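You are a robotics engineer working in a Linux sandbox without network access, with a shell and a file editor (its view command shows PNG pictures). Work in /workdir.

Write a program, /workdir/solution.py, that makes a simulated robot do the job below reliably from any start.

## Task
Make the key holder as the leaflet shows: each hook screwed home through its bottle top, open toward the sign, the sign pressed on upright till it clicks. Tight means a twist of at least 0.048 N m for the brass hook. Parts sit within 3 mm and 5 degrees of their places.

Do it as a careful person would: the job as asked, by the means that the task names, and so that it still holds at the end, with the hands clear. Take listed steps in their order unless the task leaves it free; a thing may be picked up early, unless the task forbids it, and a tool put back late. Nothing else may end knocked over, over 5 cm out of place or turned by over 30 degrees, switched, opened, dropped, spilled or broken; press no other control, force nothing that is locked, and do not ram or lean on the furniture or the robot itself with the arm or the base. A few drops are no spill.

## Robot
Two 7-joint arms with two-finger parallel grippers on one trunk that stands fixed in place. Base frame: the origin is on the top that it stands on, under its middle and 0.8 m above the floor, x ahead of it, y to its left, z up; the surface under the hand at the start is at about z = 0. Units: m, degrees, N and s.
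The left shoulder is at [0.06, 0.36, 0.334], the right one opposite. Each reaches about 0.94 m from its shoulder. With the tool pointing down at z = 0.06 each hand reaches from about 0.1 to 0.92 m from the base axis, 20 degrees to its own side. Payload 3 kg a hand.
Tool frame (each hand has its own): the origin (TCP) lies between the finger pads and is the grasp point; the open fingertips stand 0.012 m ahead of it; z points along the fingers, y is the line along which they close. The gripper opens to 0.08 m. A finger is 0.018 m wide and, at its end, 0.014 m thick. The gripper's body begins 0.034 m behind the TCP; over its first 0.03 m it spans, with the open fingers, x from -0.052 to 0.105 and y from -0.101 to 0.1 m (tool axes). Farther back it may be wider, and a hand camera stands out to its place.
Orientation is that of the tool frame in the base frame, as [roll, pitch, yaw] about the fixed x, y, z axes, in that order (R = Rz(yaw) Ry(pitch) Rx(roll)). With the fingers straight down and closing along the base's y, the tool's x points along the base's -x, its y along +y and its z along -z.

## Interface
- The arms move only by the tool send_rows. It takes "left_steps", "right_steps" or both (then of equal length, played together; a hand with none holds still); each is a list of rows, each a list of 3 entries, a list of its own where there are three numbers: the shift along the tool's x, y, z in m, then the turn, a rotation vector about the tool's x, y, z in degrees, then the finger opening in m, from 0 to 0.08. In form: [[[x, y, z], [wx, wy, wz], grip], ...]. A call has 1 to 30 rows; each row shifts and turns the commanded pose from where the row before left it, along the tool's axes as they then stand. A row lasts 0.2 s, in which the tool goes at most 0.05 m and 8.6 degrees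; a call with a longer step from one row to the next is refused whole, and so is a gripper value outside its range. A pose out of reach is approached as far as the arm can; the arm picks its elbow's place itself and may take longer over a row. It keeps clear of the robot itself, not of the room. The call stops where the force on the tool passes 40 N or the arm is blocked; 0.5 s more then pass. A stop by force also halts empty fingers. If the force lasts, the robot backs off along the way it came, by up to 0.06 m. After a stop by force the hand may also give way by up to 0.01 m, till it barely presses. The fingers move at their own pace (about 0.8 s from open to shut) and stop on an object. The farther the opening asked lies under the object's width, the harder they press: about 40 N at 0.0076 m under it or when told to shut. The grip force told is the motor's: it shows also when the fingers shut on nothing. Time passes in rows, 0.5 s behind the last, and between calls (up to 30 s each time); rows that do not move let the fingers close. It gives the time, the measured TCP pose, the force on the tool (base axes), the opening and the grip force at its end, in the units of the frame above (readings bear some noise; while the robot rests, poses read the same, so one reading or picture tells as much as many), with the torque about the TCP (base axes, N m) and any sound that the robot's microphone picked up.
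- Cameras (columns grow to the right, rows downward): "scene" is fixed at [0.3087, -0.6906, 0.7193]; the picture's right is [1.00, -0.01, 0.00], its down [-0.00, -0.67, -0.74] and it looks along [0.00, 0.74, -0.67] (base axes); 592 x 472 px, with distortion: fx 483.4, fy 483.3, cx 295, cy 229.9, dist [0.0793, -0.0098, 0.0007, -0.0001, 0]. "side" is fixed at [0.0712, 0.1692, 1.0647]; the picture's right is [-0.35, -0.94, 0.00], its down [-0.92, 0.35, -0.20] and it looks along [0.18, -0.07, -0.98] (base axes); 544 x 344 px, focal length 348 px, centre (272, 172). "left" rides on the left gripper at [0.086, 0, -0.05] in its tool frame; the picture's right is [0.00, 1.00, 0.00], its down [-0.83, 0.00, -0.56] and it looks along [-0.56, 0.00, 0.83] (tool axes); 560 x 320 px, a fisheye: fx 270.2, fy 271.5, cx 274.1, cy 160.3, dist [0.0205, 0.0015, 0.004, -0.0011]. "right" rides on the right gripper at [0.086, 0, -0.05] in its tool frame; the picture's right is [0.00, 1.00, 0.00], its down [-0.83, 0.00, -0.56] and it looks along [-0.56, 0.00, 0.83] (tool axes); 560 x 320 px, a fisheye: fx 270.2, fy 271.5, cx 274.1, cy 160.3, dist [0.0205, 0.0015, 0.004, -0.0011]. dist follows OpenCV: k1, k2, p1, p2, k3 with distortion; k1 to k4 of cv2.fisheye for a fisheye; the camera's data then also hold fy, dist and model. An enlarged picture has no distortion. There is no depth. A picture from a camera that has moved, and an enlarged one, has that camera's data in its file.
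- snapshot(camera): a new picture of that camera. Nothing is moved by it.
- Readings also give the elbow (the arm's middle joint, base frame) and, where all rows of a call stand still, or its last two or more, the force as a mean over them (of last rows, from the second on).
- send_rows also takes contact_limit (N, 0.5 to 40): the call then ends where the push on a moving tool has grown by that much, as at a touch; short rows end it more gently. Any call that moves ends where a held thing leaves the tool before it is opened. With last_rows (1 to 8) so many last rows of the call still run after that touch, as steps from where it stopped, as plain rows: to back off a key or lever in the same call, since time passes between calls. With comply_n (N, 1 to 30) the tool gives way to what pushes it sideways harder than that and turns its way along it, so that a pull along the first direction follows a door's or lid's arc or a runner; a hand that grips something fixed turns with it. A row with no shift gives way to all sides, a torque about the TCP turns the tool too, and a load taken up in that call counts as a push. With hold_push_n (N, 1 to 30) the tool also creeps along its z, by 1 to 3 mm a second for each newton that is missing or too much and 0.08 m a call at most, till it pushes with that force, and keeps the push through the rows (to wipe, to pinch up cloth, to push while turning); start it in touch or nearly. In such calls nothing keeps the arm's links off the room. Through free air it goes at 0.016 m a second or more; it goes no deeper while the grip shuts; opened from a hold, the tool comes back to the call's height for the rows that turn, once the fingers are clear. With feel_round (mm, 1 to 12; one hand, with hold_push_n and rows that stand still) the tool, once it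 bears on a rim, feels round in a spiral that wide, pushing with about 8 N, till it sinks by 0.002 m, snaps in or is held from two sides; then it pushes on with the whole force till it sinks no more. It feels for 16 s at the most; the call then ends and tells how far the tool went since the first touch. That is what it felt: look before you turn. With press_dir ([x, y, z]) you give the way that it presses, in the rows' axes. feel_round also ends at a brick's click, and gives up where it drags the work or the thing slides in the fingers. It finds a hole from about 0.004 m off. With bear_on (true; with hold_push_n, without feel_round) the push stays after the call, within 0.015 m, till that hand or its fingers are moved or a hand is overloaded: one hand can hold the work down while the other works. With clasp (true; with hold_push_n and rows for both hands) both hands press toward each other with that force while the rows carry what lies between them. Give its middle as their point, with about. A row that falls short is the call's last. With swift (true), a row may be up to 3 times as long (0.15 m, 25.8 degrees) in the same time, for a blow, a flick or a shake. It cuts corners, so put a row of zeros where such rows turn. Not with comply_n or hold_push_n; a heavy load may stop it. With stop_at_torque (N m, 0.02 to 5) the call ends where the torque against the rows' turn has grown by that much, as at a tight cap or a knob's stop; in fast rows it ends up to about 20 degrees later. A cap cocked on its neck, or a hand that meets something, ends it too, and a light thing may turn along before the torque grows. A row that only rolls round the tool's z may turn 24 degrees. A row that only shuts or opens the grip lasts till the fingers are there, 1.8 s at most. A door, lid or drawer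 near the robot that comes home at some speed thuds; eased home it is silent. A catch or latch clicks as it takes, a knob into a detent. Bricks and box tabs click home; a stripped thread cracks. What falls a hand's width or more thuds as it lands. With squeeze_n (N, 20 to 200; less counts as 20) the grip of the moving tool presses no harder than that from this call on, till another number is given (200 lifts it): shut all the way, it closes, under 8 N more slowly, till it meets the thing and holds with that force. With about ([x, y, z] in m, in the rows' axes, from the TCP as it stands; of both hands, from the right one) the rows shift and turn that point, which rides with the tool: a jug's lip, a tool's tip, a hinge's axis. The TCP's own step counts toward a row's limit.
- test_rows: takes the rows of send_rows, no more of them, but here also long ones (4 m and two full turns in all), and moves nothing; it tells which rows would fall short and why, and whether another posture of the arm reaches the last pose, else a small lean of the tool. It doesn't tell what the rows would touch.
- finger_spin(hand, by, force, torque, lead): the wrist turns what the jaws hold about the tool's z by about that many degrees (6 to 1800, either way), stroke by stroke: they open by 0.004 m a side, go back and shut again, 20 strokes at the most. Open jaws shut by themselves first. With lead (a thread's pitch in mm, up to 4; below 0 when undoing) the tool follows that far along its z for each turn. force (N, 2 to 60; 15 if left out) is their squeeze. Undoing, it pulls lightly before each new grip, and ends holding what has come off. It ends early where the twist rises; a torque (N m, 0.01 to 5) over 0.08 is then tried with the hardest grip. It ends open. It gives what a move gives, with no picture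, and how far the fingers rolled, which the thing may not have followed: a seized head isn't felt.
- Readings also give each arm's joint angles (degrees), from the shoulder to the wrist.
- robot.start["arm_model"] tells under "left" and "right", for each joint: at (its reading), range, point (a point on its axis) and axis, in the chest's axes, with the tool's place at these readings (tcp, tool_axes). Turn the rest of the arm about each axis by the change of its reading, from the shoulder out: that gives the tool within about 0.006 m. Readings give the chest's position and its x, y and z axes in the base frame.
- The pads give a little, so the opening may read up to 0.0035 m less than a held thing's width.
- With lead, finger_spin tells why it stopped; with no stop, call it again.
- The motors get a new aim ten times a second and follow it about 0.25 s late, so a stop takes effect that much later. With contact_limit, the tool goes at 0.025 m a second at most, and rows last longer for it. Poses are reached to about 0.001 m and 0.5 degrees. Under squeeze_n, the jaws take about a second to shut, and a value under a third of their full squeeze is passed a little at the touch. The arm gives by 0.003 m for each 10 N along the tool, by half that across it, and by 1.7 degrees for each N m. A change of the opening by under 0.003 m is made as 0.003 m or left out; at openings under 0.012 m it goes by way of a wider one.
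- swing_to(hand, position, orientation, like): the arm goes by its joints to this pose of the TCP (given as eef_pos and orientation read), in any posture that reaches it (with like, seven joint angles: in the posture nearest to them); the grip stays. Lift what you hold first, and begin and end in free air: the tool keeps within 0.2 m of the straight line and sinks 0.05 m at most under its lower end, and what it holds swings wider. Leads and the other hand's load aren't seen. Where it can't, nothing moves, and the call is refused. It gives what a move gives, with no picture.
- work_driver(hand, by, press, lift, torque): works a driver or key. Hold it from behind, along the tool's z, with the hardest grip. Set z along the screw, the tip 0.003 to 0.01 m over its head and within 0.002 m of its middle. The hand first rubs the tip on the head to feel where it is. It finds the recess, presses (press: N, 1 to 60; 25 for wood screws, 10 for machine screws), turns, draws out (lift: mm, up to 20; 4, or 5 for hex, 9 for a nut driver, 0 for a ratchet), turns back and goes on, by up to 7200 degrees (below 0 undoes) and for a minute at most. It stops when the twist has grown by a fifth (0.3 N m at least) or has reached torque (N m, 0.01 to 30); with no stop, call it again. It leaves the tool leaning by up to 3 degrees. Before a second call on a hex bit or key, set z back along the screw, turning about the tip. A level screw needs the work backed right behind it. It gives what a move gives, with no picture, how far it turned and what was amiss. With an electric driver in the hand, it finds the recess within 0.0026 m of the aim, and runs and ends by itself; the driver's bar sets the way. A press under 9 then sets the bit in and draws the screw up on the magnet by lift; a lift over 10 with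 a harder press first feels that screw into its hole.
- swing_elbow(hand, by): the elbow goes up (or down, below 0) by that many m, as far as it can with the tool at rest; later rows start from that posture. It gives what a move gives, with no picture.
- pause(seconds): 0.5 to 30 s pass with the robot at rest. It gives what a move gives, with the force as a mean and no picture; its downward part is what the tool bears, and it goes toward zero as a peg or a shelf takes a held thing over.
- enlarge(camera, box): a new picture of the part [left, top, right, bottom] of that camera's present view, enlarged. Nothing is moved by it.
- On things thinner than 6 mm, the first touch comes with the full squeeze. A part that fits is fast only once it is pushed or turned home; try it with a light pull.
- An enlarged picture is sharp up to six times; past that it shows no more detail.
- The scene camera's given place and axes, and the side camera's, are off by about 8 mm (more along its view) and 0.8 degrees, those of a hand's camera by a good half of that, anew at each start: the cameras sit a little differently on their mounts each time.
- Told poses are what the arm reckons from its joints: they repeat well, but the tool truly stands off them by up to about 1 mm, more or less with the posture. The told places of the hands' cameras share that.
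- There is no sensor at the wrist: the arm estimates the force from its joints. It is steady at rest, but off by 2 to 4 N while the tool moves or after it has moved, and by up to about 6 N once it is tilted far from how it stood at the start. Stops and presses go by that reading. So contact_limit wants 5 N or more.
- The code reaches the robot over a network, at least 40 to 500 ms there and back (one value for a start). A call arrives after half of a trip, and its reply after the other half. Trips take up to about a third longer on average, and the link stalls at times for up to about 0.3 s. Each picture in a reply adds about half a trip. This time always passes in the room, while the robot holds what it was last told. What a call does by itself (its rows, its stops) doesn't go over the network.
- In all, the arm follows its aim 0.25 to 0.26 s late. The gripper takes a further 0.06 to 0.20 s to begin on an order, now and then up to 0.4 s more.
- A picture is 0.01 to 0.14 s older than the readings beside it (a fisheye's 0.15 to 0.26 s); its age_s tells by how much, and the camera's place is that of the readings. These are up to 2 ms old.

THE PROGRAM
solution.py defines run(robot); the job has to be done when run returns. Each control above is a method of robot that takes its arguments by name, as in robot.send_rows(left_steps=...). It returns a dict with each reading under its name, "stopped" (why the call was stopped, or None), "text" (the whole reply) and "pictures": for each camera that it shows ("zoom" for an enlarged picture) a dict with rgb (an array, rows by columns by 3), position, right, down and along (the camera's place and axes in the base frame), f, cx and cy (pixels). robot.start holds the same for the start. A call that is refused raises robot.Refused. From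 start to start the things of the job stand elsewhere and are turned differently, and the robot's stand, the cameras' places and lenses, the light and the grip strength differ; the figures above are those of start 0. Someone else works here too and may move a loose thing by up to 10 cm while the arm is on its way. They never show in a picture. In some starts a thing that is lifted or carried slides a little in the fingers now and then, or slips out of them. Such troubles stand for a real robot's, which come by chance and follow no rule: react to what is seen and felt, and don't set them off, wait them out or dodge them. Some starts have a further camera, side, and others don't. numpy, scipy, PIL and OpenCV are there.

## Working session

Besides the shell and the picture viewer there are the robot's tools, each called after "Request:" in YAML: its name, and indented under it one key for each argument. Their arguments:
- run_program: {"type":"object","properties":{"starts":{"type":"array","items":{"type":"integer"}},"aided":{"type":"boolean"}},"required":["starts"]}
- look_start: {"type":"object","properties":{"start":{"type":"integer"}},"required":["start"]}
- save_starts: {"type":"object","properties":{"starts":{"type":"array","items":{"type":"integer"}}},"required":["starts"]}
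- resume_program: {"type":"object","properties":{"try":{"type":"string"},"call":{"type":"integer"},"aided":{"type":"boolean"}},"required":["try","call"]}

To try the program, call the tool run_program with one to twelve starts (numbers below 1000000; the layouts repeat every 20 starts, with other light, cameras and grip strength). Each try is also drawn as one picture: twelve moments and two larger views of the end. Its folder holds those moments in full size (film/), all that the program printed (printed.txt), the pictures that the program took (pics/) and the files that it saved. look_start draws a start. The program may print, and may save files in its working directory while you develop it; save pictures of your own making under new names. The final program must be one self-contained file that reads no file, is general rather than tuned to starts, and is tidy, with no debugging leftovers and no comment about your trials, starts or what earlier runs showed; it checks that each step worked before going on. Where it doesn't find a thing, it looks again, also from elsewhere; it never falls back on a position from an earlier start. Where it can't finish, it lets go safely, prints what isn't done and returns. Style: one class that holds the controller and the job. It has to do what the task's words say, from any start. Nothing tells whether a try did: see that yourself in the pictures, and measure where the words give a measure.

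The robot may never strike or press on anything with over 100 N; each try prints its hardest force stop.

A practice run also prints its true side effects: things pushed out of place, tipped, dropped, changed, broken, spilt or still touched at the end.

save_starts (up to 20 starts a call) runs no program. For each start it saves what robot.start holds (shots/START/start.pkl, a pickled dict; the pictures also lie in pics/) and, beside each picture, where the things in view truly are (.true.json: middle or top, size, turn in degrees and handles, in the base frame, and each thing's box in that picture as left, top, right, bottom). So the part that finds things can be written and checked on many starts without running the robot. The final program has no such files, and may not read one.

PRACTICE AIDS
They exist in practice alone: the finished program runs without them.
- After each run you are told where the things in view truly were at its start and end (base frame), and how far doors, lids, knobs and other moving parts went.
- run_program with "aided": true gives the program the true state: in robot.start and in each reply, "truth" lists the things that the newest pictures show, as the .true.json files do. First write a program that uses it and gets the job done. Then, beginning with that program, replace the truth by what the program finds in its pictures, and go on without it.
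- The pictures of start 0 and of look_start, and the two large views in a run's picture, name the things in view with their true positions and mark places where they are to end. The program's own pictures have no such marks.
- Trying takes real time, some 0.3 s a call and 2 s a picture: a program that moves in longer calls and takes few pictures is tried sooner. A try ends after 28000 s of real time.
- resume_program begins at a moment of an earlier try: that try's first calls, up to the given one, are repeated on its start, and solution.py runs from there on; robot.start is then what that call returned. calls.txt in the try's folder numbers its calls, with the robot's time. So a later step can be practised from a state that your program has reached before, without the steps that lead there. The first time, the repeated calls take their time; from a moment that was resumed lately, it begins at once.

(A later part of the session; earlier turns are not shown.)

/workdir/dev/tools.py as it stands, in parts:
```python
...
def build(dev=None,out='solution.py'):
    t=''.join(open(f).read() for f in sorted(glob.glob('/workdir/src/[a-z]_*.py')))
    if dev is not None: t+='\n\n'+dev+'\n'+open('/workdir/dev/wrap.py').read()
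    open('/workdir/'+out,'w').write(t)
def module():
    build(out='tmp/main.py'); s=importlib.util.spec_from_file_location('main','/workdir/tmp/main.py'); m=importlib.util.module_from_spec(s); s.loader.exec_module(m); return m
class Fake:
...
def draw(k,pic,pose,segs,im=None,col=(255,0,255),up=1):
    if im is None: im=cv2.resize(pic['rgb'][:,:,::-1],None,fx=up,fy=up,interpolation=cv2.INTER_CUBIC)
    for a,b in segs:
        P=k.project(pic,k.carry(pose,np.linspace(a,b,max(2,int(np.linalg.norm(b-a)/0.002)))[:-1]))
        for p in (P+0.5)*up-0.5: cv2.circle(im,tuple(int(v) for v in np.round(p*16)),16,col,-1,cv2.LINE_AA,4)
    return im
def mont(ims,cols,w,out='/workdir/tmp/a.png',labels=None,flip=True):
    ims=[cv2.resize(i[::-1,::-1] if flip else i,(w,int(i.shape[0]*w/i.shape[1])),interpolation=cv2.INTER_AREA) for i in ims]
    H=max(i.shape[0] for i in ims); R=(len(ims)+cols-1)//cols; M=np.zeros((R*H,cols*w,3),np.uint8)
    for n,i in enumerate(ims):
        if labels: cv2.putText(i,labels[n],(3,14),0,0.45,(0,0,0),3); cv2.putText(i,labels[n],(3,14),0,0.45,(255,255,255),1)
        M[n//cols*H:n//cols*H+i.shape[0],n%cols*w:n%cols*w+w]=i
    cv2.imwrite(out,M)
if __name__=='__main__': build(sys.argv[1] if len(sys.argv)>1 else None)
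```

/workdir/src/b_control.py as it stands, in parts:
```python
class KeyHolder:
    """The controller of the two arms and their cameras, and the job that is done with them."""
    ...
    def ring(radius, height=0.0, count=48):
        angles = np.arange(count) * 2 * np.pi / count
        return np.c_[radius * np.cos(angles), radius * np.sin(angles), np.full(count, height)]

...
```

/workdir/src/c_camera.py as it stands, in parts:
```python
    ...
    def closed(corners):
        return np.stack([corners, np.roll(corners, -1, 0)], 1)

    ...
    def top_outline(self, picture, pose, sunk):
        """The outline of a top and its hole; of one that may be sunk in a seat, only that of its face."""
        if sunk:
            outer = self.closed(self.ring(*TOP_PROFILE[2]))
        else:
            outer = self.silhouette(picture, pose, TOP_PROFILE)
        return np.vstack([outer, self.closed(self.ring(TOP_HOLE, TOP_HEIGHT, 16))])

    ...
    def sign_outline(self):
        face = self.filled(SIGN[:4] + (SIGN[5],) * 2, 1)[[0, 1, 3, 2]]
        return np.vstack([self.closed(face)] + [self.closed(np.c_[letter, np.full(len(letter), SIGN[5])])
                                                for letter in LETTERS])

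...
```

```bash
cd /workdir && cut -c1-260 runs/016_start0/printed.txt | head -90; ls runs/016_start0 | head -80
```

```text
[14] leaflet [0.518 0.135] 0
[25]   noticed red [418.4 331.2  14.9] tilt 0.0 err [ 1.4  0.2 -0.1] ttilt 0
[25]   noticed orange [336.4 365.1  11.9] tilt 30.0 err [ 1.4 -1.9 -0.1] ttilt 29
[25]   noticed yellow [199.6 300.4  14.9] tilt 0.0 err [ 0.6  0.4 -0.1] ttilt 0
[25]   noticed green [201.2 216.1  14.9] tilt 0.0 err [-0.8 -0.9 -0.1] ttilt 0
[25]   noticed blue [329.9 285.6  14.9] tilt 0.0 err [ 0.9 -0.4 -0.1] ttilt 0
[25]   noticed sign [ 269.1 -299.2   15.9] tilt 0.0 yaw 29.7 err [-0.9  0.8 -0.1] ttilt 0 tyaw -152.0
[25] cal left [-2.7 -0.8  0.9] [ 0.2  -0.34  0.16] plaque [ 2.952e+02  9.300e+00 -1.000e-01] -0.34
[46] cal right [ 6.1  0.6 -2.3] [-0.27  0.06 -0.35] plaque [294.9  10.3  -0.6] -0.18
[46] == seat_top red
[52]  #5 top red  [415.2 330.7  13. ] tilt 0.6 err [-1.8 -0.3 -2. ] ttilt 0 share 0.99 
[59]     r 5 {'contact_limit': 9} at [414.9 330.9  24.8] off [-0.2  0.2  0.5] F [0.3, 0.2, 0.4] w 0.0381 
[62]  picked red right direct tilt 1 lean 0 w 0.0291
[64]  #6 top red held [273.4 159.2  67.8] tilt 1.0 err [-1.6 -0.8 -1.2] ttilt 1 share 1.00 slid [-0.2 -0.8  1. ]
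[64]   seat [-1.6 -0.4 -0.7] share 0.67
[70]     r 9 {'contact_limit': 9} at [271.  161.1  39.4] off [-0.7  0.3  2.3] F [-3.1, -3.8, 6.1] w 0.0291 
[73]  #9 top red  [272.4 158.9  28.1] tilt 1.1 err [-0.6 -0.1 -0.9] ttilt 0 share 0.84 
[73] == -> True
[73] == seat_top orange
[78]  #11 top orange  NONE truth [0.335, 0.367, 0.012] share -1.00 
[81]  #13 top orange  NONE truth [0.335, 0.367, 0.012] share -1.00 
[81]   no reach right [0.294 0.362 0.087] tilt 34 [  0.65 274.42] 13 right hand would fall short: row 12, 13 (row 12: the arm would meet the other arm; short by 0.003 m and 8.0 degrees; no clear posture reaches the last pose from here; it does with the tool tu
[87]  #15 top orange  [335.2 366.4   9.8] tilt 28.7 err [ 0.2 -0.6 -2.2] ttilt 29 share 0.99 
[93]  #17 top orange  NONE truth [0.335, 0.367, 0.012] share -1.00 
[96]  #19 top orange  NONE truth [0.335, 0.367, 0.012] share -1.00 
[96]   no reach right [0.293 0.363 0.085] tilt 34 [  0.65 274.24] 13 right hand would fall short: row 12, 13 (row 12: the arm would meet the other arm; short by 0.003 m and 8.0 degrees; no clear posture reaches the last pose from here; it does with the tool tu
[101]  #21 top orange  [335.2 366.4   9.5] tilt 28.6 err [ 0.2 -0.6 -2.5] ttilt 29 share 0.99 
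[107]  #23 top orange  NONE truth [0.335, 0.367, 0.012] share -1.00 
[110]  #25 top orange  NONE truth [0.335, 0.367, 0.012] share -1.00 
[110]   no reach right [0.293 0.363 0.085] tilt 34 [  0.65 274.22] 13 right hand would fall short: row 12, 13 (row 12: the arm would meet the other arm; short by 0.003 m and 8.0 degrees; no clear posture reaches the last pose from here; it does with the tool t
[116]  #27 top orange  [335.2 366.4   9.8] tilt 28.6 err [ 0.2 -0.6 -2.2] ttilt 29 share 0.99 
[122]  #29 top orange  NONE truth [0.335, 0.367, 0.012] share -1.00 
[125]  #31 top orange  NONE truth [0.335, 0.367, 0.012] share -1.00 
[125]   no reach right [0.293 0.363 0.085] tilt 34 [  0.65 274.23] 13 right hand would fall short: row 12, 13 (row 12: the arm would meet the other arm; short by 0.003 m and 8.0 degrees; no clear posture reaches the last pose from here; it does with the tool t
[130]  #33 top orange  [335.1 366.4  10.1] tilt 28.7 err [ 0.1 -0.6 -1.9] ttilt 29 share 0.99 
Trying again: the orange top doesn't show clearly
[136]  #35 top orange  NONE truth [0.335, 0.367, 0.012] share -1.00 
[139]  #37 top orange  NONE truth [0.335, 0.367, 0.012] share -1.00 
[139]   no reach right [0.293 0.363 0.085] tilt 34 [  0.65 274.24] 13 right hand would fall short: row 12, 13 (row 12: the arm would meet the other arm; short by 0.003 m and 7.0 degrees; no clear posture reaches the last pose from here; it does with the tool t
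[145]  #39 top orange  [335.4 366.3   9.5] tilt 28.5 err [ 0.4 -0.7 -2.5] ttilt 29 share 0.97 
[157]  #41 top orange  [334.2 367.4  10. ] tilt 26.9 err [-0.8  0.4 -2. ] ttilt 29 share 0.94 
[164]     l 5 {'contact_limit': 9} at [335.1 380.7  28.8] off [0.9 8.2 8.7] F [-0.1, -1.0, 4.0] w 0.0381 stopped in row 4 (left hand): the force on the tool changed by as much as was asked; the commanded pose now lies on the row's line, as far along as the too
Trying again: the fingers met something at the orange top
[168]  #43 top orange  [334.4 367.2  10. ] tilt 27.2 err [-0.6  0.2 -2. ] ttilt 29 share 0.94 
[175]     l 5 {'contact_limit': 9} at [335.  381.7  29.4] off [0.6 9.3 9.4] F [-0.3, -0.7, 3.6] w 0.0381 stopped in row 4 (left hand): the force on the tool changed by as much as was asked; the commanded pose now lies on the row's line, as far along as the too
Trying again: the fingers met something at the orange top
[178]  #45 top orange  [334.6 367.3   9.9] tilt 27.2 err [-0.4  0.3 -2.1] ttilt 29 share 0.92 
[185]     l 5 {'contact_limit': 9} at [334.9 381.8  30.1] off [ 0.2  9.3 10.1] F [-0.3, -0.3, 2.7] w 0.0381 stopped in row 3 (left hand): the force on the tool changed by as much as was asked; the commanded pose now lies on the row's line, as far along as the 
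Trying again: the fingers met something at the orange top
[189]  #47 top orange  [334.3 367.3   9.9] tilt 27.2 err [-0.7  0.3 -2.1] ttilt 29 share 0.94 
[196]     l 5 {'contact_limit': 9} at [334.3 372.3  19.7] off [-0.1 -0.2 -0.3] F [-0.2, 0.4, 1.8] w 0.0381 
[198]  picked orange left direct tilt 42 lean 15 w 0.0288
[203]  #48 top orange held NONE truth [0.272, 0.086, 0.069] share -1.00 
[203]   seat [ 0.5 -0.   0.5] share 0.62
[203]  put down
[211]     l 10 {'contact_limit': 7} at [324.1 110.1  43.8] off [ 0.8 -0.1  3.1] F [-0.1, 1.7, 5.1] w 0.0288 stopped in row 10 (left hand): the force on the tool changed by as much as was asked; the commanded pose now lies on the row's line, as far along as the
[224]   noticed yellow [202.4 288.3  14.4] tilt 0.0 err [  3.4 -11.7  -0.6] ttilt 0
[224]  #51 top orange  [324.3 112.3  31.3] tilt 0.5 err [ 1.3  2.3 -1.7] ttilt 0 share 0.97 
[228]  #53 top orange  [325.  111.7  31.2] tilt 0.4 err [ 2.   1.7 -1.8] ttilt 0 share 0.97 
[235]     r 5 {'contact_limit': 9} at [325.3 111.3  42.6] off [ 0.2 -0.4  0.1] F [1.7, -0.7, 2.4] w 0.0378 
[238]  picked orange right direct tilt 0 lean 0 w 0.0288
[239]  #54 top orange held [272.8  85.6  67. ] tilt 0.6 err [ 1.8  1.6 -1. ] ttilt 1 share 1.00 slid [-0.9  0.3  0.4]
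[239]   seat [0.9 0.9 0.4] share 0.97
[245]     r 9 {'contact_limit': 9} at [274.3  85.5  41.1] off [0.2 0.2 2.4] F [1.2, -3.3, 6.3] w 0.0288 
[248]  #57 top orange  [273.8  86.1  28.1] tilt 1.4 err [ 0.8  1.1 -0.9] ttilt 0 share 0.92 
[248] == -> True
[248] == seat_top yellow
[248]   no reach right [0.202 0.288 0.026] tilt 0 [  0.58 132.4 ] 8 right hand would fall short: row 5, 6 (row 5: the arm would meet the other arm; short by 0.024 m and 2.0 degrees; no clear posture reaches the last pose from here; it does with the tool turned
[248]   no reach right [0.202 0.288 0.026] tilt 0 [  0.58 117.4 ] 8 right hand would fall short: row 6 (row 6: the arm would meet the robot's body; short by 0.012 m and 0.0 degrees; no clear posture reaches the last pose from here; it does with the tool turned
[248]   no reach right [0.202 0.288 0.026] tilt 0 [  0.58 147.4 ] 8 right hand would fall short: row 5, 6 (row 5: the arm would meet the other arm; short by 0.022 m and 3.0 degrees; no clear posture reaches the last pose from here)
[248]   no reach right [0.202 0.288 0.026] tilt 0 [  0.58 102.4 ] 8 right hand would fall short: row 6 (row 6: the arm would meet the robot's body; short by 0.036 m and 2.0 degrees; no clear posture reaches the last pose from here; it does with the tool turned
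[248]   no reach right [0.202 0.288 0.026] tilt 0 [  0.58 162.4 ] 8 right hand would fall short: row 5, 6, 7, 8 (row 5: the arm would meet the other arm; short by 0.024 m and 5.0 degrees; no clear posture reaches the last pose from here)
[248]   no reach right [0.202 0.288 0.026] tilt 0 [  0.58 177.4 ] 10 right hand would fall short: row 6, 7, 8, 9, 10 (row 6: the arm would meet the robot's body; short by 0.006 m and 2.0 degrees; no clear posture reaches the last pose from here)
[248]   no reach right [0.202 0.288 0.026] tilt 0 [  0.58 192.4 ] 12 right hand would fall short: row 8, 9, 10, 11, 12 (row 8: the arm would meet the robot's body; short by 0.012 m and 4.0 degrees; no clear posture reaches the last pose from here)
[248]   no reach right [0.202 0.288 0.026] tilt 0 [  0.58 207.4 ] 14 right hand would fall short: row 10, 11, 12 (row 10: the arm would meet the other arm; short by 0.008 m and 3.0 degrees; no clear posture reaches the last pose from here; it does with the too
[257]  #59 top yellow  [197.7 301.2  13.6] tilt 0.6 err [-1.3  1.2 -1.4] ttilt 0 share 1.00 
[257]   no reach right [0.198 0.301 0.025] tilt 1 [  0.6  176.73] 8 right hand would fall short: row 2, 3, 4, 5, 6 (row 2: the arm would meet the other arm; short by 0.003 m and 8.0 degrees; no clear posture reaches the last pose from here)
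[257]   no reach right [0.198 0.301 0.025] tilt 1 [  0.6  191.73] 6 right hand would fall short: row 2, 3, 4 (row 2: the arm would meet the other arm; short by 0.004 m and 8.0 degrees; no clear posture reaches the last pose from here)
[257]   no reach right [0.198 0.301 0.025] tilt 1 [  0.6  206.73] 4 right hand would fall short: row 1, 2 (row 1: the arm would meet the other arm; short by 0.006 m and 6.0 degrees; no clear posture reaches the last pose from here; it does with the tool turned
[257]   no reach right [0.198 0.301 0.025] tilt 1 [  0.6  221.73] 3 right hand would fall short: row 1 (row 1: the arm would meet the other arm; short by 0.013 m and 1.0 degrees; no clear posture reaches the last pose from here; it does with the tool turned by
[257]   no reach right [0.198 0.301 0.025] tilt 1 [  0.6  161.73] 10 right hand would fall short: row 2, 3, 4, 5, 6, 7, 8 (row 2: the arm would meet the robot's body; short by 0.002 m and 8.0 degrees; no clear posture reaches the last pose from here)
[257]   no reach right [0.198 0.301 0.025] tilt 1 [  0.6  236.73] 4 right hand would fall short: row 1, 2 (row 1: the arm would meet the other arm; short by 0.003 m and 3.0 degrees; no clear posture reaches the last pose from here; it does with the tool turned
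[257]   no reach right [0.198 0.301 0.025] tilt 1 [  0.6  251.73] 6 right hand would fall short: row 2, 3, 4 (row 2: the arm would meet the robot's body; short by 0.004 m and 8.0 degrees; no clear posture reaches the last pose from here; it does with the tool 
[257]   no reach right [0.198 0.301 0.025] tilt 1 [  0.6  146.73] 12 right hand would fall short: row 2, 3, 4, 5, 6, 7, 8, 9, 10 (row 2: the arm would meet the robot's body; short by 0.002 m and 8.0 degrees; no clear posture reaches the last pose from here)
[257]   no reach right [0.198 0.301 0.025] tilt 1 [  0.6  266.73] 8 right hand would fall short: row 2, 3, 4, 5, 6 (row 2: the arm would meet the robot's body; short by 0.002 m and 8.0 degrees; no clear posture reaches the last pose from here; it does with the
[257]   no reach right [0.198 0.301 0.025] tilt 1 [  0.6  341.73] 18 right hand would fall short: row 2, 3, 4, 5, 6, 7, 8, 9, 10, 11, 12, 13, 14 (row 2: the arm would meet the robot's body; short by 0.0 m and 4.0 degrees; no clear posture reaches the last pose
[257]   no reach right [0.198 0.301 0.025] tilt 1 [  0.6  281.73] 10 right hand would fall short: row 2, 3, 4, 5, 6, 7, 8 (row 2: the arm would meet the robot's body; short by 0.002 m and 7.0 degrees; no clear posture reaches the last pose from here; it does w
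[257]   no reach right [0.198 0.301 0.025] tilt 1 [  0.6  326.73] 16 right hand would fall short: row 2, 3, 4, 5, 6, 7, 8, 9, 10, 11, 12, 13 (row 2: the arm would meet the robot's body; short by 0.001 m and 4.0 degrees; no clear posture reaches the last pose f
[257]   no reach right [0.198 0.301 0.025] tilt 1 [  0.6  296.73] 12 right hand would fall short: row 2, 3, 4, 5, 6, 7, 8, 9, 10 (row 2: the arm would meet the robot's body; short by 0.001 m and 6.0 degrees; no clear posture reaches the last pose from here; it
[257]   no reach right [0.198 0.301 0.025] tilt 1 [  0.6  311.73] 14 right hand would fall short: row 2, 3, 4, 5, 6, 7, 8, 9, 10, 11, 12 (row 2: the arm would meet the robot's body; short by 0.001 m and 5.0 degrees; no clear posture reaches the last pose from 
calls.txt
d001_leaflet.pkl
d002_wide.pkl
d003_wide.pkl
d004_wide.pkl
d005_top.pkl
d006_top.pkl
d007_seat.pkl
d008_wide.pkl
d009_top.pkl
d010_wide.pkl
d011_top.pkl
d012_wide.pkl
d013_top.pkl
d014_wide.pkl
d015_top.pkl
d016_wide.pkl
d017_top.pkl
d018_wide.pkl
d019_top.pkl
d020_wide.pkl
d021_top.pkl
d022_wide.pkl
d023_top.pkl
d024_wide.pkl
d025_top.pkl
d026_wide.pkl
d027_top.pkl
d028_wide.pkl
d029_top.pkl
d030_wide.pkl
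d031_top.pkl
d032_wide.pkl
d033_top.pkl
d034_wide.pkl
d035_top.pkl
d036_wide.pkl
d037_top.pkl
d038_wide.pkl
d039_top.pkl
d040_wide.pkl
d041_top.pkl
d042_wide.pkl
d043_top.pkl
d044_wide.pkl
d045_top.pkl
d046_wide.pkl
d047_top.pkl
d048_top.pkl
d049_seat.pkl
d050_wide.pkl
d051_top.pkl
d052_wide.pkl
d053_top.pkl
d054_top.pkl
d055_seat.pkl
d056_wide.pkl
d057_top.pkl
d058_wide.pkl
d059_top.pkl
d060_wide.pkl
d061_top.pkl
d062_wide.pkl
d063_top.pkl
film
film.png
pics
printed.txt
solution.py
```

```bash
cd /workdir && cat >> dev/tools.py <<'P'
def load(k,f):
    d=pickle.load(open(f,'rb')); p=dict(d['pic']); p['rgb']=cv2.imdecode(p.pop('png'),1); d['pic']=p
    k.hand=d['hand']; k.reading[k.hand+'_width']=d['width']; k.plaque=d['plaque']; k.parts=dict(d['parts']); k.held=d['held']; k.loose=list(d['loose']); return d
def show(files,cols=4,w=420):
    m=module(); k=m.KeyHolder(Fake()); ims=[];lab=[]
    for f in files:
        d=load(k,f); p=d['pic']; r=d.get('res'); im=p['rgb'][:,:,::-1].copy()
        if r is not None:
            if d['kind']=='top': im=draw(k,p,r,k.top_outline(p,r,d['args'][4] if len(d['args'])>4 else False))
            if d['kind']=='sign': im=draw(k,p,r,k.sign_outline())
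            if d['kind']=='seat': im=draw(k,p,r,np.vstack([k.closed(k.ring(0.016,0.004)),k.closed(k.ring(0.0019,0,16))]))
        ims.append(im); lab.append(f.split('/')[-2][4:]+' '+f.split('/')[-1][:-4])
    mont(ims,cols,w,labels=lab)
P
python3 - <<'P'
s=open('/workdir/dev/tools.py').read()
l="if __name__=='__main__': build(sys.argv[1] if len(sys.argv)>1 else None)\n"
open('/workdir/dev/tools.py','w').write(s.replace(l,'')+l)
open('/workdir/dev/sh.py','w').write('''import sys; sys.path.insert(0,'/workdir/dev')
from tools import *
# usage: sh.py cols width rundir nums...
a=sys.argv[1:]; F=[]
for x in a[2:]:
    if not x.isdigit(): D=x; continue
    F+=sorted(glob.glob(f'/workdir/runs/{D}/d{int(x):03d}_*.pkl'))
show(F,int(a[0]),int(a[1]))
''')
P
python3 dev/sh.py 4 460 016_start0 1 2 3 10 5 6 7 9 11 15 41 48; tail -22 runs/016_start0/printed.txt | head -1; grep -o "stopped in row 4.*" runs/016_start0/printed.txt | head -1; grep "no reach" runs/016_start0/printed.txt | tail -12 | cut -c1-170
```

```text
            ~~~~~~~~~~~~^^^^^^^^^^^^^^^^^^^^^
stopped in row 4 (left hand): the force on the tool changed by as much as was asked; the commanded pose now lies on the row's line, as far along as the tool got
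[291]   no reach right [0.198 0.301 0.026] tilt 0 [  0.6  296.74] 12 right hand would fall short: row 7, 8, 9, 10, 11, 12 (row 7: the arm would meet the robot's body; sho
[291]   no reach right [0.198 0.301 0.026] tilt 0 [  0.6  146.74] 12 right hand would fall short: row 2, 3, 4, 5, 6, 7, 8, 9, 10, 11, 12 (row 2: the arm would meet the ro
[291]   no reach right [0.198 0.301 0.026] tilt 0 [  0.6  311.74] 14 right hand would fall short: row 9, 10, 11, 13, 14 (row 9: the arm would meet the robot's body; short
[291]   no reach right [0.198 0.301 0.026] tilt 0 [  0.6  131.74] 14 right hand would fall short: row 3, 4, 5, 6, 7, 8, 9, 10, 11, 12, 13, 14 (row 3: the arm would meet t
[291]   no reach right [0.198 0.301 0.026] tilt 0 [  0.6  326.74] 16 right hand would fall short: row 11, 12, 13, 14, 15, 16 (row 11: the arm would meet the robot's body;
[291]   no reach right [0.198 0.301 0.026] tilt 0 [  0.6  116.74] 16 right hand would fall short: row 3, 4, 5, 6, 7, 8, 9, 10, 11, 12, 13, 14, 15, 16 (row 3: the arm woul
[291]   no reach right [0.198 0.301 0.026] tilt 0 [  0.6  341.74] 18 right hand would fall short: row 11, 12, 13, 14, 15, 16, 17, 18 (row 11: the arm would meet the robot
[291]   no reach right [0.198 0.301 0.026] tilt 0 [  0.6  101.74] 18 right hand would fall short: row 3, 4, 5, 6, 7, 8, 9, 10, 11, 12, 13, 14, 15, 16, 17, 18 (row 3: the 
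[291]   no reach right [0.198 0.301 0.026] tilt 0 [  0.6  356.74] 19 right hand would fall short: row 10, 11, 12, 13, 14, 15, 16, 17, 18, 19 (row 10: the arm would meet t
[291]   no reach right [0.198 0.301 0.026] tilt 0 [ 0.6  86.74] 19 right hand would fall short: row 3, 4, 5, 6, 7, 8, 9, 10, 11, 12, 13, 14, 15, 16, 17, 18, 19 (row 3: th
[291]   no reach right [0.198 0.301 0.026] tilt 0 [  0.6  371.74] 21 right hand would fall short: row 11, 12, 13, 14, 15, 16, 17, 18, 19, 20, 21 (row 11: the arm would me
[291]   no reach right [0.198 0.301 0.026] tilt 0 [ 0.6  71.74] 21 right hand would fall short: row 3, 4, 5, 6, 7, 8, 9, 10, 11, 12, 13, 14, 15, 16, 17, 18, 19, 20, 21 (r
```

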